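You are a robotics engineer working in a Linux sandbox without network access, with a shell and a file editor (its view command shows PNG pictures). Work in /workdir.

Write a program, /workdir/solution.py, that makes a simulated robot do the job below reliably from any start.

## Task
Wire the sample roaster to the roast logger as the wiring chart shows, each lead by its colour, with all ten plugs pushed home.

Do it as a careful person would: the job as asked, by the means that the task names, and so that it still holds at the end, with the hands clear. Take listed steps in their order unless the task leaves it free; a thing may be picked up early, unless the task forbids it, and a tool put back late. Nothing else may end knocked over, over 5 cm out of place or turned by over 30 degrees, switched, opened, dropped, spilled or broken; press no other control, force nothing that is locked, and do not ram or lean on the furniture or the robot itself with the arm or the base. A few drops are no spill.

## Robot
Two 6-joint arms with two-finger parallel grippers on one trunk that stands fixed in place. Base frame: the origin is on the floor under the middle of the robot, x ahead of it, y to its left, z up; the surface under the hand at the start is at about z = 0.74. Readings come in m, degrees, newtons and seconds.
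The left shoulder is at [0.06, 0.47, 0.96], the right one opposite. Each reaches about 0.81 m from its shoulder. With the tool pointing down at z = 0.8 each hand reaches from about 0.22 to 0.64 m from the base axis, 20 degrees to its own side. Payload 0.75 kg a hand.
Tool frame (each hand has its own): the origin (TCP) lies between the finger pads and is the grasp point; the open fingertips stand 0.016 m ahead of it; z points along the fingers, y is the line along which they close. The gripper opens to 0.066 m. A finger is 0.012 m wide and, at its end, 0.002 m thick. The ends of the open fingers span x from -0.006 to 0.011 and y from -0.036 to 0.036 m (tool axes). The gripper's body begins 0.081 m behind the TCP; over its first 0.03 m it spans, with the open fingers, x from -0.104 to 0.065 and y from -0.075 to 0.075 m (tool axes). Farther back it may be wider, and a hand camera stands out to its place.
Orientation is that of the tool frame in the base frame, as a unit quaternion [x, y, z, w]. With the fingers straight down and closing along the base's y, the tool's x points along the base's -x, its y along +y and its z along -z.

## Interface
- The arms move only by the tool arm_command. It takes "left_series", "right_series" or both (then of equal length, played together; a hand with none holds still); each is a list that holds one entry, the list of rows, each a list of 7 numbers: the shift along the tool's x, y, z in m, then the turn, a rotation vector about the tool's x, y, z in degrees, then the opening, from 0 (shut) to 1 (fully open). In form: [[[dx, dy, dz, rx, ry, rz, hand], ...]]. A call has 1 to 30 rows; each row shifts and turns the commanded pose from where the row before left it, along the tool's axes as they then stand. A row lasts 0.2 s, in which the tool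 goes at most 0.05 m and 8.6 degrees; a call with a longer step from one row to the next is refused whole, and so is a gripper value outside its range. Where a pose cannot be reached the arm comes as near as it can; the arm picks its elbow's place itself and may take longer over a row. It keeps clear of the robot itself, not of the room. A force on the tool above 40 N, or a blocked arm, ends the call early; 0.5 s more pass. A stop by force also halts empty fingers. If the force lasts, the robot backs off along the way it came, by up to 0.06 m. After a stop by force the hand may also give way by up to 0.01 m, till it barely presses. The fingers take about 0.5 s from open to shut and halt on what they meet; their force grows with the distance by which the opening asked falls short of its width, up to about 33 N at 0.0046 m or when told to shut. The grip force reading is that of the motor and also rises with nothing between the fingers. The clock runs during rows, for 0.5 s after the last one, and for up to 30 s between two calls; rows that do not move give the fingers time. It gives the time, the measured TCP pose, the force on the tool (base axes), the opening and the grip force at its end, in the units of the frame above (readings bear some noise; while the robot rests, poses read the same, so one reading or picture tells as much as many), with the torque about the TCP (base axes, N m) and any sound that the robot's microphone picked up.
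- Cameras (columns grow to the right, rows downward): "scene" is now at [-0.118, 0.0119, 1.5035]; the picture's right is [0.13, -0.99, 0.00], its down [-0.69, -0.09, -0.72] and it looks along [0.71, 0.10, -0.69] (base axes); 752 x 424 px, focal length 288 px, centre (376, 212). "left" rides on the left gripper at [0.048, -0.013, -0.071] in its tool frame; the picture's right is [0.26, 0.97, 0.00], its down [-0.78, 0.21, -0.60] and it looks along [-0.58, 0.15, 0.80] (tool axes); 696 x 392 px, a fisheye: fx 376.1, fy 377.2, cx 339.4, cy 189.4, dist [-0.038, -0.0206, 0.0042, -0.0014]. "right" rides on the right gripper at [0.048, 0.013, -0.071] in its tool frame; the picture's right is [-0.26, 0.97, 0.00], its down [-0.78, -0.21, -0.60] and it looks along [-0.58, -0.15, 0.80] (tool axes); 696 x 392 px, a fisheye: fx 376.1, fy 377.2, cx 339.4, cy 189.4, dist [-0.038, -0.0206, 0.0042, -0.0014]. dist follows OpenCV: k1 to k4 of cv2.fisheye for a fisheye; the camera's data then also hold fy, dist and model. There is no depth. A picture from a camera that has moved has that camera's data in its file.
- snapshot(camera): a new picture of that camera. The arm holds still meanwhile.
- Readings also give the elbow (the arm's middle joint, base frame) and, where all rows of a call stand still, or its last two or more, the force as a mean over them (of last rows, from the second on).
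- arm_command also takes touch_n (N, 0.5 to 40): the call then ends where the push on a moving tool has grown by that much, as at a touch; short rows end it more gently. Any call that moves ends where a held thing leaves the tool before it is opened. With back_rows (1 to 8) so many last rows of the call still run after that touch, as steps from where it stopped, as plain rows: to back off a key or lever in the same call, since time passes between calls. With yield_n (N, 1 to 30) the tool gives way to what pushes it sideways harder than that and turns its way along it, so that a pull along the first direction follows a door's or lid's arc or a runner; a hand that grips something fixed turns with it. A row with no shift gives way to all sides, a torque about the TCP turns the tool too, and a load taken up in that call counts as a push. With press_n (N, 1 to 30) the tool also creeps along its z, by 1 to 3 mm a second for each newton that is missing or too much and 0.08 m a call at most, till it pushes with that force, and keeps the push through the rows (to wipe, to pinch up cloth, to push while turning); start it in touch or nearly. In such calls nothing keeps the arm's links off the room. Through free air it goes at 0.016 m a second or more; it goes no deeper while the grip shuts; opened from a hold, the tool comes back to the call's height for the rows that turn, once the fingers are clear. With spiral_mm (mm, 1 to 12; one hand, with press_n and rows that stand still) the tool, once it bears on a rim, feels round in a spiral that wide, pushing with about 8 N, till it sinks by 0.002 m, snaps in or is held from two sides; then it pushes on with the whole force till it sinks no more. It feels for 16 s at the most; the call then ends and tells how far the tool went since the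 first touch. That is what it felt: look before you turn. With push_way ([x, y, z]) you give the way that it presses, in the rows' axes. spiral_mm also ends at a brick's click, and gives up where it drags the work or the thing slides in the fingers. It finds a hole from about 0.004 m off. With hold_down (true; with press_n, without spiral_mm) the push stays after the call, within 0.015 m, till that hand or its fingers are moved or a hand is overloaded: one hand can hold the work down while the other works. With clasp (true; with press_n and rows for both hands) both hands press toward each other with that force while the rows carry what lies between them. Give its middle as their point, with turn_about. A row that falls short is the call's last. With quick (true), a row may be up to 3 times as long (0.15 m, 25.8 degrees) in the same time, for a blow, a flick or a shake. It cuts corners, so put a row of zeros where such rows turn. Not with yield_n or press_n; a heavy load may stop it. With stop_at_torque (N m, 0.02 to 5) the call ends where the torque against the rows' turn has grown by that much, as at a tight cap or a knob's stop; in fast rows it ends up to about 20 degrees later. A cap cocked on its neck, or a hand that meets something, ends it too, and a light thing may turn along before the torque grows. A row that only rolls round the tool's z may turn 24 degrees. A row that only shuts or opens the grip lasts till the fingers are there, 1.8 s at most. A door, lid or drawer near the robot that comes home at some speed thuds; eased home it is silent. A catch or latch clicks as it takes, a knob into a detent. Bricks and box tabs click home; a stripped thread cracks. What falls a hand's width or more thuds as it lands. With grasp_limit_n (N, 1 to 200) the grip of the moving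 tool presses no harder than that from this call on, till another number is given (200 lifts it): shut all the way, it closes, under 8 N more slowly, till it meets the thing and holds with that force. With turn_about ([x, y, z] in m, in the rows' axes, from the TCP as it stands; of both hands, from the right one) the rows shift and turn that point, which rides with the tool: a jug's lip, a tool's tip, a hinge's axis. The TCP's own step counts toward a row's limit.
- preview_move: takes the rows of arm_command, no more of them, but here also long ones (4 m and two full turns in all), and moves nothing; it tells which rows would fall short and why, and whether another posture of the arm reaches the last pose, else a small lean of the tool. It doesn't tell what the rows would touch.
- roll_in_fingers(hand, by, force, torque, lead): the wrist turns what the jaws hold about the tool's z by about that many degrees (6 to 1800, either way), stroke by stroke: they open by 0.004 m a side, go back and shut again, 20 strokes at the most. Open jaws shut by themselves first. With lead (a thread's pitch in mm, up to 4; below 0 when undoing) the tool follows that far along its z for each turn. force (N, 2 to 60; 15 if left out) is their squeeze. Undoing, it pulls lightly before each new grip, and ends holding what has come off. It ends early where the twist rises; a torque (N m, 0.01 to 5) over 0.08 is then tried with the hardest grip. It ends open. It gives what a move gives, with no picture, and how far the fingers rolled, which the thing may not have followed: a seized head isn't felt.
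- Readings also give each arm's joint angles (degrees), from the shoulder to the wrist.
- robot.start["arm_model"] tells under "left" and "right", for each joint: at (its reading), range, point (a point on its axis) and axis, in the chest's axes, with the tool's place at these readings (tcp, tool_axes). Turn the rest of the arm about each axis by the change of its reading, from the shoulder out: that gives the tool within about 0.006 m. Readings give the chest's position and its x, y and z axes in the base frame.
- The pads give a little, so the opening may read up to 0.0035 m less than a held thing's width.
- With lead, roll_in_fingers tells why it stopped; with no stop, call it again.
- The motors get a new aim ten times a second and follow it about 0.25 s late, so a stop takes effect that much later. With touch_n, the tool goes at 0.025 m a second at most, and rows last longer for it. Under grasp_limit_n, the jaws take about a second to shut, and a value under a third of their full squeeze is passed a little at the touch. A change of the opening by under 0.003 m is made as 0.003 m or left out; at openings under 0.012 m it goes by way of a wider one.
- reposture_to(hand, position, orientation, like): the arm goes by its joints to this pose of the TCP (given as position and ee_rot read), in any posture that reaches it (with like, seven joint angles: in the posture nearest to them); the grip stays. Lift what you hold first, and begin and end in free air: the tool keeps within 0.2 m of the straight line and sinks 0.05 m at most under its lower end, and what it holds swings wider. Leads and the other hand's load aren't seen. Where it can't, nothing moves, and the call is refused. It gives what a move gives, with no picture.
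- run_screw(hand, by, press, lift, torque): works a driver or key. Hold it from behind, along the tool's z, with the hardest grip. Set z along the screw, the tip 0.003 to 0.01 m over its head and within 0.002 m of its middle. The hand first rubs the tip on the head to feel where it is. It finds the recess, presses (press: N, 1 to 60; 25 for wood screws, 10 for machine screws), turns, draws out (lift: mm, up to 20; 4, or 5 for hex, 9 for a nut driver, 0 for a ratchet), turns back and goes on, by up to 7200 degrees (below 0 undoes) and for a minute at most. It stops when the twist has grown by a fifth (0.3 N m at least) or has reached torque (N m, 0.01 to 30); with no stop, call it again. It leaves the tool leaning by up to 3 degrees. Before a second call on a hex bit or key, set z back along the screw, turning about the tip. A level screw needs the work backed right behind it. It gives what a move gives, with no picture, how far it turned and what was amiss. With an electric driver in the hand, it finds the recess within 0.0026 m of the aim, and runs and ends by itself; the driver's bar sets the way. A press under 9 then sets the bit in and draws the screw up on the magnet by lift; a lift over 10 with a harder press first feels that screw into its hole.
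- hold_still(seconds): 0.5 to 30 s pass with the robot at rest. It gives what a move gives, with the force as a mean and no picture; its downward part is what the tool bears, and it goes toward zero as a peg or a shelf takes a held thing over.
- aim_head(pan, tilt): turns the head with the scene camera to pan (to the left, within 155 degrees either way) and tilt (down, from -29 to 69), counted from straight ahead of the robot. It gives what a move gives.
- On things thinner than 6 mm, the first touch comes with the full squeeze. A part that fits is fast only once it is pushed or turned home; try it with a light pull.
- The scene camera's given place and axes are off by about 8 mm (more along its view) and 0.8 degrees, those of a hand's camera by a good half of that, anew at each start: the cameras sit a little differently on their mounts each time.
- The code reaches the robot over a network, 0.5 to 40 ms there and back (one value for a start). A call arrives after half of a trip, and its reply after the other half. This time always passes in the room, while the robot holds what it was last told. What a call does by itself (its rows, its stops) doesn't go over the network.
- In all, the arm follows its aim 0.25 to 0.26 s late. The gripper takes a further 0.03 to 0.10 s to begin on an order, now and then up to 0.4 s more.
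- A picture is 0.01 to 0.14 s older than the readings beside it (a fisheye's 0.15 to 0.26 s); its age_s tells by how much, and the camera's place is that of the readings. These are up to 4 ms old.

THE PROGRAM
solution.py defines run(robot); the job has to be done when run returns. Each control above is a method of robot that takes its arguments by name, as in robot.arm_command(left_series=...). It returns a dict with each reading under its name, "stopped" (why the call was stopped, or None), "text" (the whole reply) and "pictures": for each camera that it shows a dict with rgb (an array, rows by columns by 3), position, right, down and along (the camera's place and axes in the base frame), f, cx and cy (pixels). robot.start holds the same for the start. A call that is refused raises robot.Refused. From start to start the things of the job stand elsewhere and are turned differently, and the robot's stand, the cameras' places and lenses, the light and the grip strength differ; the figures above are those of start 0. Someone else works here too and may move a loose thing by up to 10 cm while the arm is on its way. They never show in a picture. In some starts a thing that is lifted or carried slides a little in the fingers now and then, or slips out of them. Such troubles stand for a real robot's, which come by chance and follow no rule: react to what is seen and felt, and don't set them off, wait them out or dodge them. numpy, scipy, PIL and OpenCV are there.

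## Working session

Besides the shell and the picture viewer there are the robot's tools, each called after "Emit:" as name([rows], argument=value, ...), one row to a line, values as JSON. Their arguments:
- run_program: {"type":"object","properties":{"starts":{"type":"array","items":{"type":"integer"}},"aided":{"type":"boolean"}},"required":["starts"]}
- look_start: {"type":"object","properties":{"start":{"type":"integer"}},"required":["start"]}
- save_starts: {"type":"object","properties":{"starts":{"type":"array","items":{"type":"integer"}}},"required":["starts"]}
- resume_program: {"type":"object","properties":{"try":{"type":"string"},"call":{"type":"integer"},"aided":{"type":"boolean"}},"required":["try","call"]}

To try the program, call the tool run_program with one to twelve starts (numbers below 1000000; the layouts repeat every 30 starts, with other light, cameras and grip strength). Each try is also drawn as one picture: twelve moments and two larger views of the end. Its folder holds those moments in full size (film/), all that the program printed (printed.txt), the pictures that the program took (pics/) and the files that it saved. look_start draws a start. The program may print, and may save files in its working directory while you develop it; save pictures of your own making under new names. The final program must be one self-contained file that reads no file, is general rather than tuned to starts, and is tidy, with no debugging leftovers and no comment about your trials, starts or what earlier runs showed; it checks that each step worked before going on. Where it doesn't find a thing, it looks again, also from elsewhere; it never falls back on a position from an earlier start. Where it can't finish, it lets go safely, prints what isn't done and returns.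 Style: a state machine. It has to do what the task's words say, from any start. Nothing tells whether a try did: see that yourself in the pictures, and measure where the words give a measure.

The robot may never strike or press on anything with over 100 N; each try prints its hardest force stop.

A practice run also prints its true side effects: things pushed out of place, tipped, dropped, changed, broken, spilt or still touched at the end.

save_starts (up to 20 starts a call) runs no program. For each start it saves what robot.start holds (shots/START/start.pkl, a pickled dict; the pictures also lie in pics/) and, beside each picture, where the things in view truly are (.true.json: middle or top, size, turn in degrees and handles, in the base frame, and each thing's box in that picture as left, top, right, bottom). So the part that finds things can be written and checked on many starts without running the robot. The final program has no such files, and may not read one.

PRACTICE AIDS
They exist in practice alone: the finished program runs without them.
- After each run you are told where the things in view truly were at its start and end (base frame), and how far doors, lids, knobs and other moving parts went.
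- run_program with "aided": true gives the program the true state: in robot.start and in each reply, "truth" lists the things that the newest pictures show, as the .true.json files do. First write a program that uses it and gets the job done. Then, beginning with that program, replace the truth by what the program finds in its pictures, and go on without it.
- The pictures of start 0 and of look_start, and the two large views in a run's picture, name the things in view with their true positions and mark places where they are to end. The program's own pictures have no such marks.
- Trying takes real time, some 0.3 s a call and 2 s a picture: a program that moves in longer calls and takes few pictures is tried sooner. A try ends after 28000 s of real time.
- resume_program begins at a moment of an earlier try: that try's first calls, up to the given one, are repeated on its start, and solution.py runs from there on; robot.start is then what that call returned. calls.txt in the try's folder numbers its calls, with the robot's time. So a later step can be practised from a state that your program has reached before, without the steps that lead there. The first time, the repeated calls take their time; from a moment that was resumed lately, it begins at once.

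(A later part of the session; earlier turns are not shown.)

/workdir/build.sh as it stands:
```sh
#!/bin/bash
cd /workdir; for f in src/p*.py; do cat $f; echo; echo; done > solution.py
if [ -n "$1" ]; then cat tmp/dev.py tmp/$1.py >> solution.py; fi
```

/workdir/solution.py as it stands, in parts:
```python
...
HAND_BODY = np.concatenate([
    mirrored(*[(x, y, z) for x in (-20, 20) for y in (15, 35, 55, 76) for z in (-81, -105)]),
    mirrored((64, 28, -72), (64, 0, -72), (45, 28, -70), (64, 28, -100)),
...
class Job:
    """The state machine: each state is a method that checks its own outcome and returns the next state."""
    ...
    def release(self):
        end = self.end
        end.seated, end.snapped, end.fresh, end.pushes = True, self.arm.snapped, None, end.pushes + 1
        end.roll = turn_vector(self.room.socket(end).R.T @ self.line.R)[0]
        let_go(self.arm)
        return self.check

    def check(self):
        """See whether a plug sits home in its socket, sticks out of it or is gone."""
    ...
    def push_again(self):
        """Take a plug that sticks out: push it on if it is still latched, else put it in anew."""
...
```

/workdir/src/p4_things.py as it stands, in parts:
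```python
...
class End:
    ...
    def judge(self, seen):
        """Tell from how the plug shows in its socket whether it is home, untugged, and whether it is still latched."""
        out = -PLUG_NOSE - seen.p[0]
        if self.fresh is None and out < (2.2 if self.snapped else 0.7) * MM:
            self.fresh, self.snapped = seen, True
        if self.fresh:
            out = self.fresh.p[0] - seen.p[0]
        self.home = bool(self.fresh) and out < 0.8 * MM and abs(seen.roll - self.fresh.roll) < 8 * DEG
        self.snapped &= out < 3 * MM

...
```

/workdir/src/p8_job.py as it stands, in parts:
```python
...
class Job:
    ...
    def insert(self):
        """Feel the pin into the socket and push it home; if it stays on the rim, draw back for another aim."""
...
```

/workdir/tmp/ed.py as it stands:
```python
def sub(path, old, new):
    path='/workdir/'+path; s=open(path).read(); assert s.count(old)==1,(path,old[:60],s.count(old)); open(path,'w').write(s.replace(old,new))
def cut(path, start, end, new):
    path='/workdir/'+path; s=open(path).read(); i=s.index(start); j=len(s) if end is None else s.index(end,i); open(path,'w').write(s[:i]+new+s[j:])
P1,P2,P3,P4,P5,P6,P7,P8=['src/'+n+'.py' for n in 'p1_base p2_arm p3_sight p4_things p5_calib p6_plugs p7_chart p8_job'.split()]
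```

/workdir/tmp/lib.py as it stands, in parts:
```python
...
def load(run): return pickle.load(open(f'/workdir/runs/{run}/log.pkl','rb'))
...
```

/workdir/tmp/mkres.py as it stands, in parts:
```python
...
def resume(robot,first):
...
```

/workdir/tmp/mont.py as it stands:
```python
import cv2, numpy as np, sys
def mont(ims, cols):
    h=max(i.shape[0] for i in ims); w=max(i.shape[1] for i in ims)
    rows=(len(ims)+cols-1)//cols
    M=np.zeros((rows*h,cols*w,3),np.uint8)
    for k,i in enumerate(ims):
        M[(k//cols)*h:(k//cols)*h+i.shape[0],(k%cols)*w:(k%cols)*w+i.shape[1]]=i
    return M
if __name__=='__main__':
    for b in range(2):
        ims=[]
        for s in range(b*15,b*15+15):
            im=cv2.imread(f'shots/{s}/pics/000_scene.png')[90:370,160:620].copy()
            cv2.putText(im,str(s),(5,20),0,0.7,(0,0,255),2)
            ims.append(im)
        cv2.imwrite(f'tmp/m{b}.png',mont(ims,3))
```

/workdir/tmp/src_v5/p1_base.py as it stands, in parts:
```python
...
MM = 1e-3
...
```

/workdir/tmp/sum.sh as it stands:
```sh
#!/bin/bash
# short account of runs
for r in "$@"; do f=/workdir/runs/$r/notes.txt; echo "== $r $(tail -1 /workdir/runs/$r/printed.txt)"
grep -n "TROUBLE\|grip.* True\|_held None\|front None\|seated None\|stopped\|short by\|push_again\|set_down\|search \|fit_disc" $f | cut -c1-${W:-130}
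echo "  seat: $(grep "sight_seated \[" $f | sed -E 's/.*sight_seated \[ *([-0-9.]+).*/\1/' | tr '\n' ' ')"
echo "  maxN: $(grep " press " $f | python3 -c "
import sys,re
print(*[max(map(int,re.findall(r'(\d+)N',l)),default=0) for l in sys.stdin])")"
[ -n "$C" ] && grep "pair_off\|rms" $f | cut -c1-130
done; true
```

Emit:
run_program(starts=[86,48,103,104,105,106,107,108,109,110])

```text
start 86: the program ran to its end; ended at 1050 s after 842 calls; force stops 0; side effects: none; picture: runs/040_start86/film.png
truly, at the start (base frame, m): yellow lead middle [0.39, 0.148, 0.743]; yellow plug middle [0.36, 0.449, 0.747], turned 6.0 degrees; yellow plug middle [0.419, -0.154, 0.747], turned 6.0 degrees; green lead middle [0.46, -0.044, 0.744]; green plug middle [0.5, 0.255, 0.747], turned 2.0 degrees; green plug middle [0.408, -0.342, 0.747], turned -9.0 degrees; white lead middle [0.468, 0.054, 0.743]; white plug middle [0.439, 0.353, 0.747], turned 2.0 degrees; white plug middle [0.507, -0.243, 0.747], turned 5.0 degrees; blue lead middle [0.32, -0.015, 0.743]; blue plug middle [0.292, 0.284, 0.747], turned 5.0 degrees; blue plug middle [0.347, -0.314, 0.747], turned 5.0 degrees; red lead middle [0.477, 0.123, 0.743]; red plug middle [0.453, 0.42, 0.747], turned 1.0 degrees; red plug middle [0.476, -0.172, 0.747], turned -8.0 degrees
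truly, at the end (base frame, m): yellow lead middle [0.393, 0.117, 0.758]; yellow plug middle [0.524, 0.295, 0.785], turned -90.0 degrees; yellow plug middle [0.524, -0.065, 0.785], turned 90.0 degrees; green lead middle [0.409, 0.052, 0.758]; green plug middle [0.524, 0.245, 0.785], turned -90.0 degrees; green plug middle [0.524, -0.115, 0.785], turned 90.0 degrees; white lead middle [0.45, 0.087, 0.757]; white plug middle [0.524, 0.195, 0.785], turned -90.0 degrees; white plug middle [0.524, -0.015, 0.785], turned 91.0 degrees; blue lead middle [0.393, -0.028, 0.758]; blue plug middle [0.522, 0.145, 0.785], turned -90.0 degrees; blue plug middle [0.522, -0.215, 0.785], turned 91.0 degrees; red lead middle [0.435, 0.001, 0.76]; red plug middle [0.522, 0.095, 0.785], turned -90.0 degrees; red plug middle [0.522, -0.165, 0.785], turned 90.0 degrees; new ring burr middle [0.376, -0.55, 0.751], turned -90.0 degrees
All ten plugs are home.
{'pecks': 10, 'snaps': np.int64(10), 'relays': 0, 'troubles': 0, 'again': 5}

start 48: the program ran to its end; ended at 1035 s after 792 calls; force stops 0; side effects: none; picture: runs/040_start48/film.png
truly, at the start (base frame, m): yellow lead middle [0.315, 0.081, 0.743]; yellow plug middle [0.315, 0.384, 0.747], turned 0.0 degrees; yellow plug middle [0.315, -0.222, 0.747], turned 0.0 degrees; green lead middle [0.521, -0.058, 0.743]; green plug middle [0.527, 0.244, 0.747], turned -3.0 degrees; green plug middle [0.539, -0.36, 0.747], turned 12.0 degrees; white lead middle [0.473, 0.026, 0.743]; white plug middle [0.513, 0.326, 0.747], turned -8.0 degrees; white plug middle [0.434, -0.275, 0.747], turned -7.0 degrees; blue lead middle [0.253, -0.042, 0.743]; blue plug middle [0.253, 0.259, 0.747], turned 0.0 degrees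; blue plug middle [0.254, -0.343, 0.747], turned 0.0 degrees; red lead middle [0.391, -0.098, 0.743]; red plug middle [0.387, 0.202, 0.747], turned 1.0 degrees; red plug middle [0.394, -0.399, 0.747], turned 1.0 degrees; new ring burr middle [0.376, -0.55, 0.751], turned -90.0 degrees
truly, at the end (base frame, m): yellow lead middle [0.391, 0.108, 0.759]; yellow plug middle [0.524, 0.295, 0.785], turned -90.0 degrees; yellow plug middle [0.524, -0.065, 0.785], turned 90.0 degrees; green lead middle [0.4, 0.056, 0.755]; green plug middle [0.524, 0.245, 0.785], turned -90.0 degrees; green plug middle [0.524, -0.115, 0.785], turned 90.0 degrees; white lead middle [0.375, 0.1, 0.758]; white plug middle [0.524, 0.195, 0.785], turned -90.0 degrees; white plug middle [0.524, -0.015, 0.785], turned 90.0 degrees; blue lead middle [0.391, -0.032, 0.761]; blue plug middle [0.522, 0.145, 0.785], turned -90.0 degrees; blue plug middle [0.522, -0.215, 0.785], turned 89.0 degrees; red lead middle [0.383, -0.065, 0.758]; red plug middle [0.522, 0.095, 0.785], turned -90.0 degrees; red plug middle [0.522, -0.165, 0.785], turned 90.0 degrees; new ring burr middle [0.376, -0.55, 0.751], turned -90.0 degrees
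grasp: the left arm was stopped: stopped in row 2 (left hand): the held thing left the tool; the commanded pose is now the measured one
All ten plugs are home.
{'pecks': 10, 'snaps': np.int64(10), 'relays': 1, 'troubles': 1, 'again': 2}

start 103: the program ran to its end; ended at 1041 s after 854 calls; force stops 3, the hardest at 40 N; side effects: none; picture: runs/040_start103/film.png
truly, at the start (base frame, m): yellow lead middle [0.302, -0.051, 0.743]; yellow plug middle [0.281, 0.252, 0.747], turned 4.0 degrees; yellow plug middle [0.323, -0.353, 0.747], turned 4.0 degrees; green lead middle [0.499, 0.127, 0.743]; green plug middle [0.547, 0.426, 0.747], turned -9.0 degrees; green plug middle [0.449, -0.171, 0.747], turned -12.0 degrees; white lead middle [0.462, -0.077, 0.743]; white plug middle [0.457, 0.226, 0.747], turned 1.0 degrees; white plug middle [0.464, -0.379, 0.747], turned 1.0 degrees; blue lead middle [0.279, 0.074, 0.744]; blue plug middle [0.329, 0.358, 0.747], turned -4.0 degrees; blue plug middle [0.271, -0.2, 0.747], turned 30.0 degrees; red lead middle [0.372, -0.035, 0.743]; red plug middle [0.333, 0.263, 0.747], turned 7.0 degrees; red plug middle [0.411, -0.333, 0.747], turned 7.0 degrees
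truly, at the end (base frame, m): yellow lead middle [0.392, 0.114, 0.76]; yellow plug middle [0.524, 0.295, 0.785], turned -90.0 degrees; yellow plug middle [0.524, -0.065, 0.785], turned 90.0 degrees; green lead middle [0.4, 0.089, 0.757]; green plug middle [0.524, 0.245, 0.785], turned -90.0 degrees; green plug middle [0.524, -0.115, 0.785], turned 90.0 degrees; white lead middle [0.414, 0.049, 0.757]; white plug middle [0.524, 0.195, 0.785], turned -90.0 degrees; white plug middle [0.524, -0.015, 0.785], turned 91.0 degrees; blue lead middle [0.391, -0.03, 0.76]; blue plug middle [0.522, 0.145, 0.785], turned -90.0 degrees; blue plug middle [0.521, -0.215, 0.784], turned 90.0 degrees; red lead middle [0.38, -0.046, 0.756]; red plug middle [0.522, 0.095, 0.785], turned -90.0 degrees; red plug middle [0.522, -0.165, 0.785], turned 90.0 degrees; new ring burr middle [0.376, -0.55, 0.751], turned -90.0 degrees
All ten plugs are home.
{'pecks': 13, 'snaps': np.int64(10), 'relays': 0, 'troubles': 0, 'again': 3}

start 104: the program ran to its end; ended at 926 s after 734 calls; force stops 3, the hardest at 40 N; side effects: none; picture: runs/040_start104/film.png
truly, at the start (base frame, m): yellow lead middle [0.406, 0.046, 0.744]; yellow plug middle [0.374, 0.347, 0.747], turned -1.0 degrees; yellow plug middle [0.446, -0.253, 0.747], turned 7.0 degrees; green lead middle [0.457, 0.133, 0.743]; green plug middle [0.458, 0.418, 0.747], turned 27.0 degrees; green plug middle [0.472, -0.153, 0.747], turned 22.0 degrees; white lead middle [0.443, 0.22, 0.744]; white plug middle [0.416, 0.521, 0.747], turned 5.0 degrees; white plug middle [0.471, -0.082, 0.747], turned 6.0 degrees; blue lead middle [0.343, 0.23, 0.743]; blue plug middle [0.317, 0.529, 0.747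], turned 5.0 degrees; blue plug middle [0.369, -0.07, 0.747], turned 5.0 degrees; red lead middle [0.38, 0.107, 0.743]; red plug middle [0.392, 0.405, 0.747], turned 7.0 degrees; red plug middle [0.344, -0.192, 0.747], turned -8.0 degrees
truly, at the end (base frame, m): yellow lead middle [0.393, 0.213, 0.758]; yellow plug middle [0.524, 0.395, 0.785], turned -90.0 degrees; yellow plug middle [0.524, 0.035, 0.785], turned 90.0 degrees; green lead middle [0.422, 0.145, 0.756]; green plug middle [0.524, 0.345, 0.785], turned -90.0 degrees; green plug middle [0.524, -0.015, 0.785], turned 91.0 degrees; white lead middle [0.424, 0.178, 0.767]; white plug middle [0.524, 0.295, 0.785], turned -90.0 degrees; white plug middle [0.524, 0.085, 0.785], turned 90.0 degrees; blue lead middle [0.392, 0.073, 0.759]; blue plug middle [0.522, 0.245, 0.785], turned -90.0 degrees; blue plug middle [0.522, -0.115, 0.785], turned 89.0 degrees; red lead middle [0.412, 0.056, 0.757]; red plug middle [0.522, 0.195, 0.785], turned -90.0 degrees; red plug middle [0.522, -0.065, 0.785], turned 90.0 degrees; new ring burr middle [0.376, -0.45, 0.751], turned -90.0 degrees
All ten plugs are home.
{'pecks': 11, 'snaps': np.int64(10), 'relays': 0, 'troubles': 0, 'again': 1}

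start 105: the program ran to its end; ended at 951 s after 782 calls; force stops 2, the hardest at 40 N; side effects: none; picture: runs/040_start105/film.png
truly, at the start (base frame, m): yellow lead middle [0.383, 0.107, 0.743]; yellow plug middle [0.437, 0.404, 0.747], turned -6.0 degrees; yellow plug middle [0.327, -0.19, 0.747], turned -11.0 degrees; green lead middle [0.512, 0.046, 0.743]; green plug middle [0.543, 0.347, 0.747], turned -11.0 degrees; green plug middle [0.485, -0.255, 0.747], turned -4.0 degrees; white lead middle [0.477, -0.042, 0.743]; white plug middle [0.477, 0.261, 0.747], turned 0.0 degrees; white plug middle [0.479, -0.344, 0.747], turned 7.0 degrees; blue lead middle [0.272, 0.099, 0.743]; blue plug middle [0.305, 0.398, 0.747], turned -6.0 degrees; blue plug middle [0.239, -0.2, 0.747], turned -6.0 degrees; red lead middle [0.384, -0.044, 0.743]; red plug middle [0.402, 0.257, 0.747], turned -1.0 degrees; red plug middle [0.363, -0.344, 0.747], turned -4.0 degrees
truly, at the end (base frame, m): yellow lead middle [0.393, 0.064, 0.76]; yellow plug middle [0.524, 0.245, 0.785], turned -90.0 degrees; yellow plug middle [0.524, -0.115, 0.785], turned 90.0 degrees; green lead middle [0.395, 0.026, 0.757]; green plug middle [0.524, 0.195, 0.785], turned -90.0 degrees; green plug middle [0.524, -0.165, 0.785], turned 90.0 degrees; white lead middle [0.382, 0.009, 0.758]; white plug middle [0.524, 0.145, 0.785], turned -90.0 degrees; white plug middle [0.524, -0.065, 0.785], turned 90.0 degrees; blue lead middle [0.39, -0.077, 0.763]; blue plug middle [0.522, 0.095, 0.785], turned -89.0 degrees; blue plug middle [0.522, -0.265, 0.785], turned 90.0 degrees; red lead middle [0.386, -0.101, 0.757]; red plug middle [0.522, 0.045, 0.785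], turned -90.0 degrees; red plug middle [0.522, -0.215, 0.785], turned 90.0 degrees; new ring burr middle [0.376, -0.6, 0.751], turned -90.0 degrees
All ten plugs are home.
{'pecks': 12, 'snaps': np.int64(10), 'relays': 0, 'troubles': 0, 'again': 2}

start 106: the program ran to its end; ended at 895 s after 705 calls; force stops 0; side effects: none; picture: runs/040_start106/film.png
truly, at the start (base frame, m): yellow lead middle [0.381, 0.114, 0.743]; yellow plug middle [0.393, 0.417, 0.747], turned -2.0 degrees; yellow plug middle [0.369, -0.188, 0.747], turned -2.0 degrees; green lead middle [0.474, -0.065, 0.743]; green plug middle [0.453, 0.237, 0.747], turned 4.0 degrees; green plug middle [0.495, -0.367, 0.747], turned 4.0 degrees; white lead middle [0.477, 0.15, 0.743]; white plug middle [0.46, 0.453, 0.747], turned 3.0 degrees; white plug middle [0.495, -0.152, 0.747], turned 3.0 degrees; blue lead middle [0.25, -0.021, 0.743]; blue plug middle [0.242, 0.279, 0.747], turned 2.0 degrees; blue plug middle [0.259, -0.322, 0.747], turned 2.0 degrees; red lead middle [0.345, -0.039, 0.743]; red plug middle [0.378, 0.26, 0.747], turned -6.0 degrees; red plug middle [0.312, -0.338, 0.747], turned -6.0 degrees
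truly, at the end (base frame, m): yellow lead middle [0.394, 0.121, 0.758]; yellow plug middle [0.524, 0.295, 0.785], turned -90.0 degrees; yellow plug middle [0.524, -0.065, 0.785], turned 90.0 degrees; green lead middle [0.401, 0.043, 0.756]; green plug middle [0.524, 0.245, 0.785], turned -90.0 degrees; green plug middle [0.524, -0.115, 0.785], turned 90.0 degrees; white lead middle [0.49, 0.073, 0.755]; white plug middle [0.524, 0.195, 0.785], turned -90.0 degrees; white plug middle [0.524, -0.015, 0.785], turned -88.0 degrees; blue lead middle [0.391, -0.03, 0.76]; blue plug middle [0.522, 0.145, 0.785], turned -90.0 degrees; blue plug middle [0.522, -0.215, 0.785], turned 89.0 degrees; red lead middle [0.38, -0.048, 0.757]; red plug middle [0.522, 0.095, 0.785], turned -90.0 degrees; red plug middle [0.522, -0.165, 0.785], turned 90.0 degrees; new ring burr middle [0.376, -0.55, 0.751], turned -90.0 degrees
All ten plugs are home.
{'pecks': 11, 'snaps': np.int64(10), 'relays': 0, 'troubles': 0, 'again': 0}

start 107: the program ran to its end; ended at 885 s after 693 calls; force stops 0; side effects: none; picture: runs/040_start107/film.png
truly, at the start (base frame, m): yellow lead middle [0.307, -0.031, 0.744]; yellow plug middle [0.311, 0.272, 0.747], turned 0.0 degrees; yellow plug middle [0.3, -0.334, 0.747], turned -1.0 degrees; green lead middle [0.516, -0.074, 0.743]; green plug middle [0.502, 0.229, 0.747], turned 3.0 degrees; green plug middle [0.53, -0.377, 0.747], turned 3.0 degrees; white lead middle [0.411, -0.044, 0.743]; white plug middle [0.354, 0.252, 0.747], turned 8.0 degrees; white plug middle [0.453, -0.34, 0.747], turned 8.0 degrees; blue lead middle [0.3, 0.095, 0.743]; blue plug middle [0.348, 0.39, 0.747], turned -7.0 degrees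; blue plug middle [0.246, -0.2, 0.747], turned -10.0 degrees; red lead middle [0.378, 0.014, 0.744]; red plug middle [0.377, 0.307, 0.747], turned 1.0 degrees; red plug middle [0.411, -0.28, 0.747], turned 2.0 degrees
truly, at the end (base frame, m): yellow lead middle [0.393, 0.06, 0.759]; yellow plug middle [0.524, 0.245, 0.785], turned -90.0 degrees; yellow plug middle [0.524, -0.115, 0.785], turned 90.0 degrees; green lead middle [0.393, 0.008, 0.756]; green plug middle [0.524, 0.195, 0.785], turned -90.0 degrees; green plug middle [0.524, -0.165, 0.785], turned 90.0 degrees; white lead middle [0.388, -0.004, 0.758]; white plug middle [0.524, 0.145, 0.785], turned -90.0 degrees; white plug middle [0.524, -0.065, 0.785], turned 90.0 degrees; blue lead middle [0.391, -0.074, 0.761]; blue plug middle [0.522, 0.095, 0.785], turned -90.0 degrees; blue plug middle [0.522, -0.265, 0.785], turned 90.0 degrees; red lead middle [0.388, -0.093, 0.758]; red plug middle [0.522, 0.045, 0.785], turned -90.0 degrees; red plug middle [0.522, -0.215, 0.785], turned 90.0 degrees; new ring burr middle [0.376, -0.6, 0.751], turned -90.0 degrees
All ten plugs are home.
{'pecks': 10, 'snaps': np.int64(10), 'relays': 1, 'troubles': 0, 'again': 0}

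start 108: the program ran to its end; ended at 999 s after 763 calls; force stops 0; side effects: none; picture: runs/040_start108/film.png
truly, at the start (base frame, m): yellow lead middle [0.315, 0.081, 0.743]; yellow plug middle [0.315, 0.384, 0.747], turned 0.0 degrees; yellow plug middle [0.315, -0.222, 0.747], turned 0.0 degrees; green lead middle [0.521, -0.058, 0.743]; green plug middle [0.527, 0.244, 0.747], turned -3.0 degrees; green plug middle [0.539, -0.36, 0.747], turned 12.0 degrees; white lead middle [0.473, 0.026, 0.743]; white plug middle [0.513, 0.326, 0.747], turned -8.0 degrees; white plug middle [0.434, -0.275, 0.747], turned -7.0 degrees; blue lead middle [0.253, -0.042, 0.743]; blue plug middle [0.253, 0.259, 0.747], turned 0.0 degrees; blue plug middle [0.254, -0.343, 0.747], turned 0.0 degrees; red lead middle [0.391, -0.098, 0.743]; red plug middle [0.387, 0.202, 0.747], turned 1.0 degrees; red plug middle [0.394, -0.399, 0.747], turned 1.0 degrees
truly, at the end (base frame, m): yellow lead middle [0.392, 0.112, 0.76]; yellow plug middle [0.524, 0.295, 0.785], turned -90.0 degrees; yellow plug middle [0.524, -0.065, 0.785], turned 90.0 degrees; green lead middle [0.401, 0.07, 0.754]; green plug middle [0.524, 0.245, 0.785], turned -90.0 degrees; green plug middle [0.524, -0.115, 0.785], turned -64.0 degrees; white lead middle [0.377, 0.086, 0.755]; white plug middle [0.524, 0.195, 0.785], turned -90.0 degrees; white plug middle [0.524, -0.015, 0.785], turned 91.0 degrees; blue lead middle [0.391, -0.031, 0.761]; blue plug middle [0.522, 0.145, 0.785], turned -90.0 degrees; blue plug middle [0.522, -0.215, 0.785], turned 90.0 degrees; red lead middle [0.383, -0.064, 0.757]; red plug middle [0.522, 0.095, 0.785], turned -90.0 degrees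; red plug middle [0.522, -0.165, 0.785], turned 90.0 degrees; new ring burr middle [0.376, -0.55, 0.751], turned -90.0 degrees
grasp: the fingers shut on nothing
All ten plugs are home.
{'pecks': 10, 'snaps': np.int64(10), 'relays': 2, 'troubles': 1, 'again': 0}

start 109: the program ran to its end; ended at 911 s after 721 calls; force stops 0; side effects: none; picture: runs/040_start109/film.png
truly, at the start (base frame, m): yellow lead middle [0.308, 0.01, 0.743]; yellow plug middle [0.315, 0.313, 0.747], turned -1.0 degrees; yellow plug middle [0.301, -0.293, 0.747], turned -1.0 degrees; green lead middle [0.462, 0.107, 0.743]; green plug middle [0.433, 0.409, 0.747], turned 6.0 degrees; green plug middle [0.492, -0.194, 0.747], turned 6.0 degrees; white lead middle [0.419, -0.093, 0.743]; white plug middle [0.361, 0.205, 0.747], turned 12.0 degrees; white plug middle [0.481, -0.389, 0.747], turned 19.0 degrees; blue lead middle [0.249, 0.027, 0.743]; blue plug middle [0.258, 0.328, 0.747], turned -2.0 degrees; blue plug middle [0.239, -0.273, 0.747], turned -2.0 degrees; red lead middle [0.446, -0.018, 0.743]; red plug middle [0.417, 0.282, 0.747], turned 5.0 degrees; red plug middle [0.476, -0.317, 0.747], turned 7.0 degrees
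truly, at the end (base frame, m): yellow lead middle [0.393, 0.111, 0.76]; yellow plug middle [0.524, 0.295, 0.785], turned -90.0 degrees; yellow plug middle [0.524, -0.065, 0.785], turned 90.0 degrees; green lead middle [0.407, 0.094, 0.757]; green plug middle [0.524, 0.245, 0.785], turned -90.0 degrees; green plug middle [0.524, -0.115, 0.785], turned 90.0 degrees; white lead middle [0.401, 0.031, 0.759]; white plug middle [0.524, 0.195, 0.785], turned -90.0 degrees; white plug middle [0.524, -0.015, 0.785], turned 90.0 degrees; blue lead middle [0.391, -0.026, 0.761]; blue plug middle [0.522, 0.145, 0.785], turned -90.0 degrees; blue plug middle [0.522, -0.215, 0.785], turned 90.0 degrees; red lead middle [0.395, -0.048, 0.757]; red plug middle [0.522, 0.095, 0.785], turned -90.0 degrees; red plug middle [0.522, -0.165, 0.785], turned 90.0 degrees; new ring burr middle [0.376, -0.55, 0.751], turned -90.0 degrees
grasp: something is in the way of the fingers
All ten plugs are home.
{'pecks': 10, 'snaps': np.int64(10), 'relays': 1, 'troubles': 1, 'again': 0}

start 110: the program ran to its end; ended at 981 s after 754 calls; force stops 0; side effects: none; picture: runs/040_start110/film.png
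truly, at the start (base frame, m): yellow lead middle [0.311, -0.026, 0.743]; yellow plug middle [0.323, 0.277, 0.747], turned -2.0 degrees; yellow plug middle [0.299, -0.329, 0.747], turned -2.0 degrees; green lead middle [0.445, -0.051, 0.743]; green plug middle [0.484, 0.249, 0.747], turned -7.0 degrees; green plug middle [0.406, -0.352, 0.747], turned -7.0 degrees; white lead middle [0.356, 0.016, 0.743]; white plug middle [0.354, 0.319, 0.747], turned 0.0 degrees; white plug middle [0.358, -0.287, 0.747], turned 0.0 degrees; blue lead middle [0.259, -0.006, 0.743]; blue plug middle [0.253, 0.295, 0.747], turned 1.0 degrees; blue plug middle [0.266, -0.306, 0.747], turned 1.0 degrees; red lead middle [0.431, 0.113, 0.743]; red plug middle [0.475, 0.41, 0.747], turned -8.0 degrees; red plug middle [0.387, -0.184, 0.747], turned -8.0 degrees
truly, at the end (base frame, m): yellow lead middle [0.394, 0.099, 0.759]; yellow plug middle [0.524, 0.295, 0.785], turned -90.0 degrees; yellow plug middle [0.524, -0.065, 0.785], turned 90.0 degrees; green lead middle [0.398, 0.063, 0.755]; green plug middle [0.524, 0.245, 0.785], turned -90.0 degrees; green plug middle [0.524, -0.115, 0.785], turned 90.0 degrees; white lead middle [0.395, 0.046, 0.758]; white plug middle [0.524, 0.195, 0.785], turned -90.0 degrees; white plug middle [0.524, -0.015, 0.785], turned 90.0 degrees; blue lead middle [0.392, -0.029, 0.761]; blue plug middle [0.522, 0.145, 0.785], turned -90.0 degrees; blue plug middle [0.522, -0.215, 0.785], turned 90.0 degrees; red lead middle [0.392, -0.002, 0.758]; red plug middle [0.522, 0.095, 0.785], turned -90.0 degrees; red plug middle [0.522, -0.165, 0.785], turned 90.0 degrees; new ring burr middle [0.376, -0.55, 0.751], turned -90.0 degrees
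grasp: something is in the way of the fingers
All ten plugs are home.
{'pecks': 10, 'snaps': np.int64(10), 'relays': 1, 'troubles': 1, 'again': 1}
```

```bash
cd /workdir; W=150 tmp/sum.sh 040_start103 040_start86 040_start104 040_start105 040_start48 | cut -c1-330; grep -n -A22 "insert the blue plug for socket 5 of the logger" runs/040_start103/notes.txt | cut -c1-400
```

```text
== 040_start103 {'pecks': 13, 'snaps': np.int64(10), 'relays': 0, 'troubles': 0, 'again': 3}
101:      TEXT 281 ['stopped in row 2 (left hand): the force on the tool passed its limit at 40 N (the readings are from after the ']
107:286 push_again the green plug for socket 2 of the roaster
159:     sight_held None #62 0.44 0.47 0.45 0.21 0.50 0.51
168:      TEXT 451 ['stopped in row 2 (right hand): the force on the tool passed its limit at 40 N (the readings are from after the']
178:      TEXT 487 ['stopped in row 2 (right hand): the force on the tool passed its limit at 40 N (the readings are from after the']
300:775 push_again the blue plug for socket 4 of the roaster
324:804 push_again the white plug for socket 1 of the logger
  seat: -13.4 -13.9 -14. -15.7 -13.9 -14.3 -13.2 -13.3 -13.5 -13.5 -14.5 -13.7 -14.8 -14.7 -14.8 -14.3 -14.6 -14.4 -14.5 -13.8 -13.6 -13.5 -14.5 -13.8 -14.7 -14.7 -14.1 -14.5 -14.4 -13.7 -13.4 -13.5 -14.4 
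  maxN: 26 31 25 28 24 25 32 38 35 32 30 26 37 29 30
== 040_start86 {'pecks': 10, 'snaps': np.int64(10), 'relays': 0, 'troubles': 0, 'again': 5}
140:     sight_held None #59 0.48 0.51 0.32 0.40 0.56 0.57
261:652 push_again the blue plug for socket 4 of the roaster
277:677 push_again the green plug for socket 2 of the roaster
323:719 push_again the white plug for socket 3 of the roaster
373:762 push_again the white plug for socket 3 of the roaster
389:786 push_again the yellow plug for socket 1 of the roaster
395:     sight_front None #120 0.00
  seat: -13.2 -13.6 -13.5 -13. -12.8 -13. -13.5 -13.3 -13.5 -13.1 -13.7 -14.8 -14.2 -13.7 -14.1 -14.2 -13.6 -13.1 -13.4 -13.3 -13.6 -13.4 -13.6 -14.6 -14.4 -13.7 -13.9 -12.9 -13.4 -13.6 -13.4 -13.5 -13.2 -13.6 -15. -14.5 -13.8 -13.8 -13.9 -13.8 -13.7 -12.9 -13.4 -13.4 -13.4 -13.3 -13.6 -14.8 -14.3 -14.2 -13.5 -13. -13.7 -13.3 -1
  maxN: 31 29 24 27 28 33 38 33 33 28 30 28 35 30 32
== 040_start104 {'pecks': 11, 'snaps': np.int64(10), 'relays': 0, 'troubles': 0, 'again': 1}
143:     sight_held None #62 0.54 0.51 0.43 0.38 0.53 0.52
174:      TEXT 468 ['stopped in row 2 (left hand): the force on the tool passed its limit at 40 N (the readings are from after the ']
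180:473 push_again the yellow plug for socket 2 of the logger
192:      TEXT 521 ['stopped in row 2 (left hand): the force on the tool passed its limit at 40 N (the readings are from after the ']
193:      TEXT 527 ['stopped in row 2 (left hand): the force on the tool passed its limit at 40 N (the readings are from after the ']
  seat: -13.3 -14.3 -14. -13.8 -13.2 -13.3 -18.2 -13.4 -14.1 -13.5 -13.6 -14.1 -14.6 -14.5 -14.2 -13. -13. -13.6 -13.8 -13.8 -13.8 
  maxN: 29 26 28 28 31 30 39 36 0 32 31 21
== 040_start105 {'pecks': 12, 'snaps': np.int64(10), 'relays': 0, 'troubles': 0, 'again': 2}
149:      TEXT 406 ['stopped in row 2 (right hand): the force on the tool passed its limit at 40 N (the readings are from after the']
155:411 push_again the white plug for socket 1 of the logger
214:      TEXT 583 ['stopped in row 2 (right hand): the force on the tool passed its limit at 40 N (the readings are from after the']
220:588 push_again the green plug for socket 3 of the logger
  seat: -13.4 -14.3 -14.3 -13.6 -14.3 -19. -13.9 -13.3 -18. -13.5 -13.7 -13.3 -13.9 -14.9 -14.7 -14. -14. -13.5 -13.3 -13.5 -13.7 -13.1 
  maxN: 31 38 23 26 25 32 38 34 33 29 31 34
== 040_start48 {'pecks': 10, 'snaps': np.int64(10), 'relays': 1, 'troubles': 1, 'again': 2}
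68:      TEXT 182 ['stopped in row 2 (left hand): the held thing left the tool; the commanded pose is now the measured one']
69:  TROUBLE the left arm was stopped: stopped in row 2 (left hand): the held thing left the tool; the commanded pose is now the measured one w0.0000 
99:    grip left True 14 24 0.012 0.027 0.0 3
105:267 set_down the green plug for socket 2 of the roaster
282:706 push_again the red plug for socket 5 of the roaster
298:732 push_again the white plug for socket 3 of the roaster
  seat: -13.3 -14.4 -14. -14. -14.9 -13.2 -13.6 -13.6 -13.5 -13.1 -14.2 -14.1 -14.9 -14.9 -14.4 -14.4 -14.9 -13.3 -13.4 -13.4 -13.5 -13.2 -14.3 -15. -14.6 -14. -15. -13.5 -13.5 -13.5 -13.5 -13.1 
  maxN: 24 23 26 26 25 32 35 32 29 29 34 30
282:746 insert the blue plug for socket 5 of the logger
283-     creep 15: (-6.8 -0.2 -0.4) (-5.0 0.2 -0.3) (-3.7 0.4 0.1) (-1.9 -0.5 0.2) (-0.8 0.1 0.3) (0.5 0.3 -0.4) (1.2 0.0 -1.0) (1.3 -0.0 -1.1) (1.9 0.2 -1.2) (2.2 0.1 -1.1) #96
284-      TEXT 764 ['heard: snap']
285-     press 4: (3.3 0.1 -1.0 19N) (5.3 -0.2 -0.7 22N) (9.7 0.1 -0.7 29N) (9.8 0.1 -0.7 37N) q [ 32.  38.  87. -11.  41.  34.] #96
286-765 release the blue plug for socket 5 of the logger
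287-768 check the blue plug for socket 5 of the logger
288-     sight_front [ 528.5 -116.2  784.2] #97 0.90
289-     sight_seated [-14.5   0.1  -0.1] [-3.2  0.7 -0.9] #97 0.99 0.99 0.99 0.99 0.53 0.53
290-770 survey the blue plug for socket 5 of the logger
291-770 inspect the blue plug for socket 5 of the logger
292-770 survey the blue plug for socket 5 of the logger
293-770 check the red plug for socket 5 of the roaster
294-     sight_front [537.9 184.6 782.4] #98 1.00
295-     sight_seated [-13.7   0.4  -0.2] [0.3 0.8 0.4] #98 1.00 1.00 1.00 1.00 0.85 0.85
296-773 survey the red plug for socket 5 of the roaster
297-773 check the blue plug for socket 4 of the roaster
298-     sight_front [538.8 185.3 781.8] #99 1.00
299-     sight_seated [-14.8   0.1   0.2] [-2.3 -0.3 -0. ] #99 0.99 0.99 0.99 0.99 0.89 0.89
300-775 push_again the blue plug for socket 4 of the roaster
301-     creep 9: (-3.6 -0.2 -0.3) (-1.3 0.3 0.9) (0.8 0.1 -0.4) #99
302-     close_on 0.0128 [ 0.  -0.2 10.1] [ 179.8  -32.3 -179.8] #99
303-     press 3: (8.9 -0.5 -1.3 16N) (8.9 -0.7 -1.6 18N) (9.1 -0.9 -1.4 29N) q [ 43.  42.  84. -42.  37.  69.] #99
304-790 release the blue plug for socket 4 of the roaster
```

```bash
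cd /workdir && cat > tmp/e24.py <<'E'
def first(J):
    E={(e.colour,e.device):e for e in J.room.ends}
    e=J.end=E['blue','logger']; e.pushes=1
    J.check(); J.push_again(); J.release(); J.check()
    return J.finish
def run(robot): resume(robot,first)
E
./build.sh full; python3 tmp/mkres.py 040_start103 770 >> solution.py; cat tmp/e24.py >> solution.py
```

```text
(no output)
```

Emit:
resume_program(try="040_start103", call=770, aided=true)

```text
start 103: the program ran to its end; ended at 948 s after 24 calls; force stops 3, the hardest at 40 N; side effects: none; picture: runs/041_start103/film.png
truly, at the start (base frame, m): yellow lead middle [0.302, -0.051, 0.743]; yellow plug middle [0.281, 0.252, 0.747], turned 4.0 degrees; yellow plug middle [0.323, -0.353, 0.747], turned 4.0 degrees; green lead middle [0.499, 0.127, 0.743]; green plug middle [0.547, 0.426, 0.747], turned -9.0 degrees; green plug middle [0.449, -0.171, 0.747], turned -12.0 degrees; white lead middle [0.462, -0.077, 0.743]; white plug middle [0.457, 0.226, 0.747], turned 1.0 degrees; white plug middle [0.464, -0.379, 0.747], turned 1.0 degrees; blue lead middle [0.279, 0.074, 0.744]; blue plug middle [0.329, 0.358, 0.747], turned -4.0 degrees; blue plug middle [0.271, -0.2, 0.747], turned 30.0 degrees; red lead middle [0.372, -0.035, 0.743]; red plug middle [0.333, 0.263, 0.747], turned 7.0 degrees; red plug middle [0.411, -0.333, 0.747], turned 7.0 degrees
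truly, at the end (base frame, m): yellow lead middle [0.392, 0.114, 0.76]; yellow plug middle [0.524, 0.295, 0.785], turned -90.0 degrees; yellow plug middle [0.524, -0.065, 0.785], turned 90.0 degrees; green lead middle [0.4, 0.088, 0.757]; green plug middle [0.524, 0.245, 0.785], turned -90.0 degrees; green plug middle [0.524, -0.115, 0.785], turned 90.0 degrees; white lead middle [0.414, 0.049, 0.757]; white plug middle [0.524, 0.195, 0.785], turned -90.0 degrees; white plug middle [0.524, -0.015, 0.785], turned 90.0 degrees; blue lead middle [0.391, -0.03, 0.76]; blue plug middle [0.522, 0.145, 0.785], turned -90.0 degrees; blue plug middle [0.522, -0.215, 0.784], turned 89.0 degrees; red lead middle [0.38, -0.046, 0.756]; red plug middle [0.522, 0.095, 0.785], turned -90.0 degrees; red plug middle [0.522, -0.165, 0.785], turned 90.0 degrees; new ring burr middle [0.376, -0.55, 0.751], turned -90.0 degrees
All ten plugs are home.
{'pecks': 0, 'snaps': np.int64(10), 'relays': 0, 'troubles': 0, 'again': 1}
```

```bash
cd /workdir && cut -c1-250 runs/041_start103/notes.txt; python3 - <<'E'
import pickle
L=pickle.load(open('/workdir/runs/041_start103/log.pkl','rb'))['log']
for l in L:
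    for t in l['truth'] or []:
        if t['name']=='blue plug': print(l['n'],t)
E
```

```text
0 check the blue plug for socket 5 of the logger
     sight_front [ 528.5 -116.2  783.9] #0 0.95
     sight_seated [-14.5   0.2  -0.2] [ 1.1  0.6 -0.3] #0 0.97 0.97 1.00 0.99 0.51 0.53
2 push_again the blue plug for socket 5 of the logger
     creep 9: (-2.7 -0.6 0.0) (-1.4 0.2 0.2) (0.5 0.1 -0.3) #0
     close_on 0.0132 [ 0.2 -0.1 10.2] [-179.9  -31.9  179.6] #0
     press 4: (8.9 0.5 0.6 19N) (9.6 0.2 0.6 20N) (9.7 0.2 0.4 24N) (9.7 0.1 0.5 31N) q [ 36.  33. 102. -45.  23.  70.] #0
18 release the blue plug for socket 5 of the logger
21 check the blue plug for socket 5 of the logger
     sight_front [ 528.4 -116.   783.9] #1 0.85
     sight_seated [-14.2   0.4  -0.2] [ 0.5  0.5 -0.8] #1 0.99 0.97 1.00 1.00 0.60 0.60
23 finish the blue plug for socket 5 of the logger
2 {'name': 'blue plug', 'centre': [0.522, 0.145, 0.785], 'size': [0.014, 0.014, 0.048], 'yaw': -90.0, 'tilt': 90, 'foot_top_z': [0.778, 0.792]}
2 {'name': 'blue plug', 'centre': [0.521, -0.215, 0.784], 'size': [0.014, 0.014, 0.048], 'yaw': 90.0, 'tilt': 92, 'foot_top_z': [0.777, 0.792]}
23 {'name': 'blue plug', 'centre': [0.522, 0.145, 0.785], 'size': [0.014, 0.014, 0.048], 'yaw': -90.0, 'tilt': 90, 'foot_top_z': [0.778, 0.792]}
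23 {'name': 'blue plug', 'centre': [0.522, -0.215, 0.784], 'size': [0.014, 0.014, 0.048], 'yaw': 89.0, 'tilt': 92, 'foot_top_z': [0.777, 0.792]}
```

```bash
cd /workdir/tmp && cat > ed56.py <<'E'
from ed import *
sub(P4,'(2.2 if self.snapped else 0.7) * MM','(2.2 if self.snapped and self.pushes > 1 else 0.6) * MM')
E
python3 ed56.py; cd ..; grep -n " survey" runs/040_start109/notes.txt | head -12; grep -n -B8 -A12 TROUBLE runs/040_start109/notes.txt | cut -c1-200;  grep -n -B6 -A8 TROUBLE runs/040_start110/notes.txt | cut -c1-200; grep -n -B6 -A12 TROUBLE runs/040_start108/notes.txt | cut -c1-200
```

```text
11:45 survey 
35:102 survey the red plug for socket 5 of the roaster
59:159 survey the blue plug for socket 4 of the roaster
83:219 survey the white plug for socket 3 of the roaster
107:282 survey the green plug for socket 2 of the roaster
131:344 survey the yellow plug for socket 1 of the roaster
141:362 survey the white plug for socket 1 of the logger
154:396 survey the white plug for socket 1 of the logger
178:457 survey the white plug for socket 1 of the logger
202:518 survey the yellow plug for socket 2 of the logger
226:580 survey the green plug for socket 3 of the logger
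250:640 survey the red plug for socket 4 of the logger
131-344 survey the yellow plug for socket 1 of the roaster
132-    -> the white plug for socket 1 of the logger [ 474.  -353.5  747. ] [  0.   0. -80.]
133-346 locate the white plug for socket 1 of the logger
134-     seek_plug [ 473.2 -349.9  746.7] [ -1.3   1.2 -80.3] #56 0.92 0.61 0.76 0.61 0.33 0.34
135-    grip right False 32 0 0.025 0.0 0.0 0
136-348 grasp the white plug for socket 1 of the logger
137-     sight_plug [ 473.5 -349.6  746.8] [ -0.3   1.  -79.9] #57 0.97
138-     creep 8: (-12.7 1.0 -1.0) (-12.6 1.1 -0.8) (-12.4 1.1 -0.6) #57
139:  TROUBLE something is in the way of the fingers w0.0245 #57
140-359 recover the white plug for socket 1 of the logger
141-362 survey the white plug for socket 1 of the logger
142-    -> the white plug for socket 1 of the logger [ 474.  -353.7  747. ] [  0.   0. -80.]
143-364 locate the white plug for socket 1 of the logger
144-     seek_plug [ 473.  -349.1  746.8] [ -2.2   1.  -80.5] #59 0.98 0.13 0.12 0.12 0.11 0.06
145-    grip right True 20 0 0.012 0.027 0.0 0
146-366 grasp the white plug for socket 1 of the logger
147-     sight_plug [ 473.3 -349.8  747. ] [ -0.1   0.9 -79.8] #60 1.00
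148-     creep 8: (-9.1 -2.6 -1.2) (-7.5 -1.9 -0.5) (-4.7 -2.3 -0.4) (-2.6 -0.9 0.3) (-0.4 -0.4 0.8) (1.9 -0.4 0.0) (3.8 -0.1 0.6) (3.8 0.4 0.4) #60
149-     close_on 0.0048 [-23.8  -1.4  16.1] [-179.5  -20.4  179.7] #60
150-     sight_plug None #61 0.23 0.20 0.24
151-380 set_down the white plug for socket 1 of the logger
181-462 locate the green plug for socket 3 of the logger
182-     seek_plug [ 409.9 -283.7  746.6] [ -2.8   2.  -86.5] #69 0.94 0.96 0.94 0.96 0.00 0.33
183-    grip right False 32 0 0.025 0.0 0.0 0
184-464 grasp the green plug for socket 3 of the logger
185-     sight_plug [ 410.4 -284.3  745.9] [ -0.8   1.9 -84.8] #70 1.00 1.00
186-     creep 7: (-14.0 1.4 0.8) (-13.8 1.5 0.8) (-13.8 1.6 1.0) #70
187:  TROUBLE something is in the way of the fingers w0.0249 #70
188-474 recover the green plug for socket 3 of the logger
189-477 survey the green plug for socket 3 of the logger
190-    -> the green plug for socket 3 of the logger [ 408.  -287.3  747. ] [  0.   0. -85.]
191-479 locate the green plug for socket 3 of the logger
192-     seek_plug [ 409.9 -284.   746.6] [ -3.    1.4 -85.4] #72 1.00 0.98 0.43 0.43 0.49 0.49
193-    grip right True 20 0 0.012 0.027 0.0 0
194-481 grasp the green plug for socket 3 of the logger
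195-     sight_plug [ 410.5 -283.4  746.7] [  0.3   2.  -84.1] #73 0.93 0.91
62-     seek_plug [516.  328.1 746.6] [-0.3  2.2 82. ] #35 0.98 0.43 0.65 0.65
63-    grip left False 32 -18 0.02 0.0 0.0 0
64-170 grasp the white plug for socket 3 of the roaster
65-     sight_plug [516.1 328.9 746.2] [-0.7  2.5 82.6] #36 0.89
66-     creep 8: (-6.2 -1.1 -0.4) (-5.5 -2.2 -1.0) (-4.5 -3.2 -0.9) #36
67-      TEXT 182 ['stopped in row 3 (left hand): the held thing left the tool; the commanded pose is now the measured one']
68:  TROUBLE the fingers shut on nothing w0.0000 #36
69-182 recover the white plug for socket 3 of the roaster
70-185 survey the white plug for socket 3 of the roaster
71-    -> the white plug for socket 3 of the roaster [532.  339.2 747. ] [ 0.  0. 75.]
72-187 locate the white plug for socket 3 of the roaster
73-     seek_plug [521.5 328.  746.7] [-0.7  1.6 80.1] #38 1.00
74-    grip left True 20 -18 0.012 0.027 0.0 0
75-189 grasp the white plug for socket 3 of the roaster
76-     sight_plug [521.6 328.  746.5] [ 0.3  2.6 80. ] #39 1.00
77-     creep 12: (-12.7 -1.9 -0.3) (-11.0 -0.5 -0.7) (-9.0 0.2 -0.1) (-7.6 0.4 -0.3) (-4.6 1.2 0.8) (-0.8 2.6 -0.0) (0.2 1.1 0.0) (2.4 0.6 1.0) (3.9 1.0 0.1) (4.1 0.5 0.2) #39
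78-     close_on 0.0052 [-23.5   1.3  17.5] [-162.   -19.9  179.7] #39
79-     sight_plug None #40 0.18 0.16 0.16
80-207 set_down the white plug for socket 3 of the roaster
```

```bash
cd /workdir && ls runs/040_start108/film | head -20; python3 - <<'E'
import sys; sys.path.insert(0,'/workdir/tmp')
import pickle,cv2,numpy as np
from mont import mont
ims=[]
for r,i in (('040_start109',57),('040_start110',70),('040_start108',36)):
    L=pickle.load(open(f'/workdir/runs/{r}/log.pkl','rb'))['log']
    ims.append(np.ascontiguousarray(L[i]['pic']['rgb'][::-1,::-1,::-1]))
im=L[34]['pic']['rgb'][...,::-1]; print(L[34]['cam'])
a=cv2.resize(np.ascontiguousarray(im[100:240,90:215]),None,fx=2.8,fy=2.8,interpolation=cv2.INTER_CUBIC)
b=cv2.resize(np.ascontiguousarray(im[110:250,570:693]),None,fx=2.8,fy=2.8,interpolation=cv2.INTER_CUBIC)
c=(255*(np.hstack([a,b])/255)**0.6).astype(np.uint8); ims.append(cv2.resize(c,(696,392)))
cv2.imwrite('/workdir/tmp/a.png',mont(ims,2))
E
```

```text
00_0s.png
01_49s.png
02_105s.png
03_161s.png
04_237s.png
05_300s.png
06_424s.png
07_530s.png
08_634s.png
09_751s.png
10_868s.png
11_999s.png
scene
```

View /workdir/tmp/a.png

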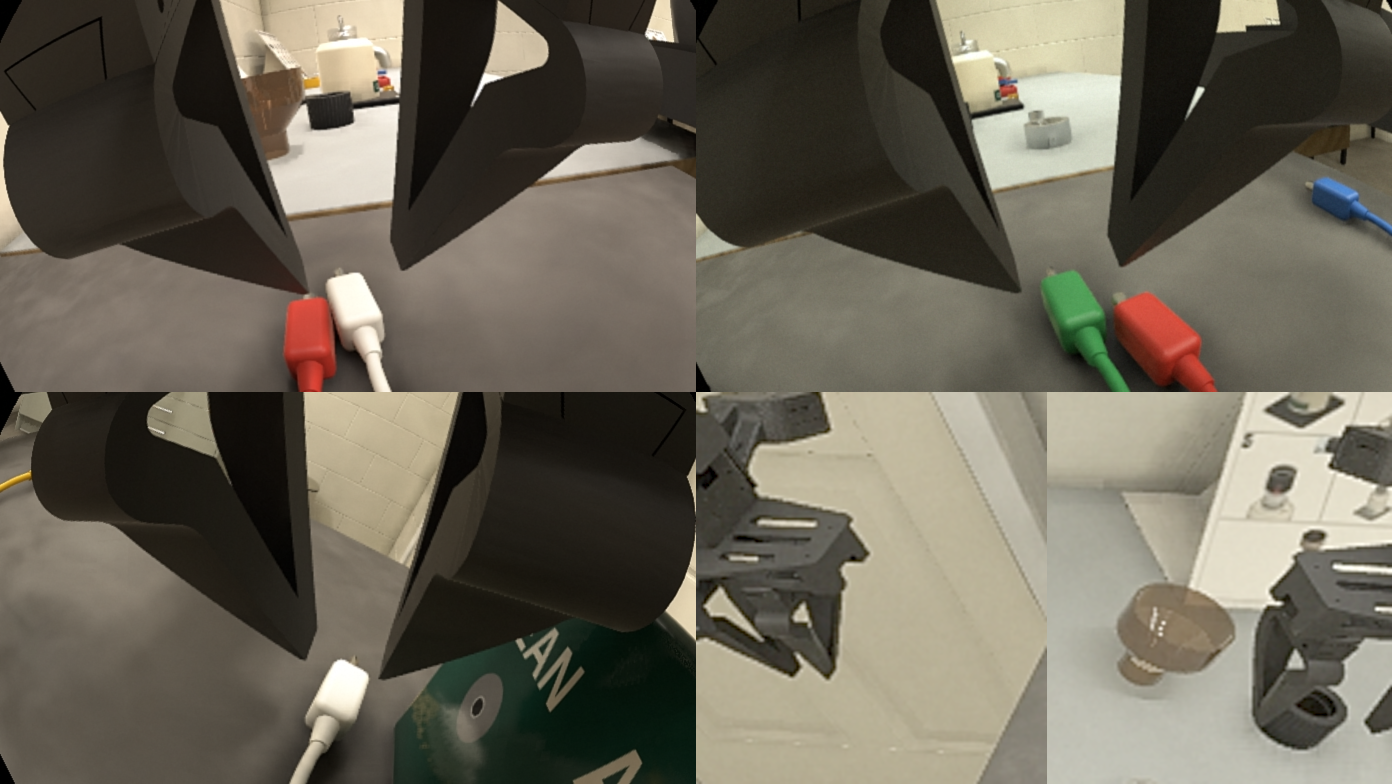

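```bash
cd /workdir/tmp && cat > ed57.py <<'E'
from ed import *
sub(P4,'for x in (-20, 20) for y in (15, 35, 55, 76)','for x in (-20, 35) for y in (15, 35, 55, 76)')
E
python3 ed57.py; cd ..; sed -n 57,63p runs/040_start108/notes.txt | cut -c1-120; cat > tmp/e25.py <<'E'
def first(J):
    for e in J.room.ends: e.tries=1
    old=Job.release
    def release(s): old(s); return s.finish
    Job.release=release
    return J.survey
def run(robot): resume(robot,first)
E
./build.sh full; python3 tmp/mkres.py 040_start108 166 >> solution.py; cat tmp/e25.py >> solution.py
```

```text
     sight_front [541.9 201.  783. ] #33 0.99
     sight_seated [-14.5   0.    0. ] [-1.   0.2  0.4] #33 0.99 0.99 0.99 0.99 0.51 0.51
166 survey the blue plug for socket 4 of the roaster
    -> the white plug for socket 3 of the roaster [526.  341.2 747. ] [ 0.  0. 80.]
168 locate the white plug for socket 3 of the roaster
     seek_plug [516.  328.1 746.6] [-0.3  2.2 82. ] #35 0.98 0.43 0.65 0.65
    grip left False 32 -18 0.02 0.0 0.0 0
```

Emit:
resume_program(try="040_start108", call=166)

```text
start 108: the program ran to its end; ended at 402 s after 117 calls; force stops 0; side effects: none; picture: runs/042_start108/film.png
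truly, at the start (base frame, m): yellow lead middle [0.315, 0.081, 0.743]; yellow plug middle [0.315, 0.384, 0.747], turned 0.0 degrees; yellow plug middle [0.315, -0.222, 0.747], turned 0.0 degrees; green lead middle [0.521, -0.058, 0.743]; green plug middle [0.527, 0.244, 0.747], turned -3.0 degrees; green plug middle [0.539, -0.36, 0.747], turned 12.0 degrees; white lead middle [0.473, 0.026, 0.743]; white plug middle [0.513, 0.326, 0.747], turned -8.0 degrees; white plug middle [0.434, -0.275, 0.747], turned -7.0 degrees; blue lead middle [0.253, -0.042, 0.743]; blue plug middle [0.253, 0.259, 0.747], turned 0.0 degrees; blue plug middle [0.254, -0.343, 0.747], turned 0.0 degrees; red lead middle [0.391, -0.098, 0.743]; red plug middle [0.387, 0.202, 0.747], turned 1.0 degrees; red plug middle [0.394, -0.399, 0.747], turned 1.0 degrees
truly, at the end (base frame, m): yellow lead middle [0.308, 0.08, 0.743]; yellow plug middle [0.315, 0.382, 0.747], turned -4.0 degrees; yellow plug middle [0.315, -0.222, 0.747], turned 0.0 degrees; green lead middle [0.521, -0.058, 0.743]; green plug middle [0.527, 0.244, 0.747], turned -3.0 degrees; green plug middle [0.539, -0.36, 0.747], turned 12.0 degrees; white lead middle [0.383, 0.06, 0.749]; white plug middle [0.524, 0.195, 0.785], turned -90.0 degrees; white plug middle [0.437, -0.198, 0.747], turned 9.0 degrees; blue lead middle [0.333, -0.05, 0.752]; blue plug middle [0.522, 0.145, 0.785], turned -90.0 degrees; blue plug middle [0.254, -0.332, 0.747], turned -2.0 degrees; red lead middle [0.391, -0.11, 0.75]; red plug middle [0.522, 0.095, 0.785], turned -90.0 degrees; red plug middle [0.394, -0.4, 0.747], turned 1.0 degrees; new ring burr middle [0.376, -0.55, 0.751], turned -90.0 degrees
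grasp: the fingers shut on nothing
Not done: the yellow plug for socket 1 of the roaster, the yellow plug for socket 2 of the logger, the green plug for socket 2 of the roaster, the green plug for socket 3 of the logger, the white plug for socket 3 of the roaster, the white plug for socket 1 of the logger, the blue plug for socket 5 of the logger, the red plug for socket 4 of the logger.
{'pecks': 1, 'snaps': 2, 'relays': 1, 'troubles': 1, 'again': 0}
```

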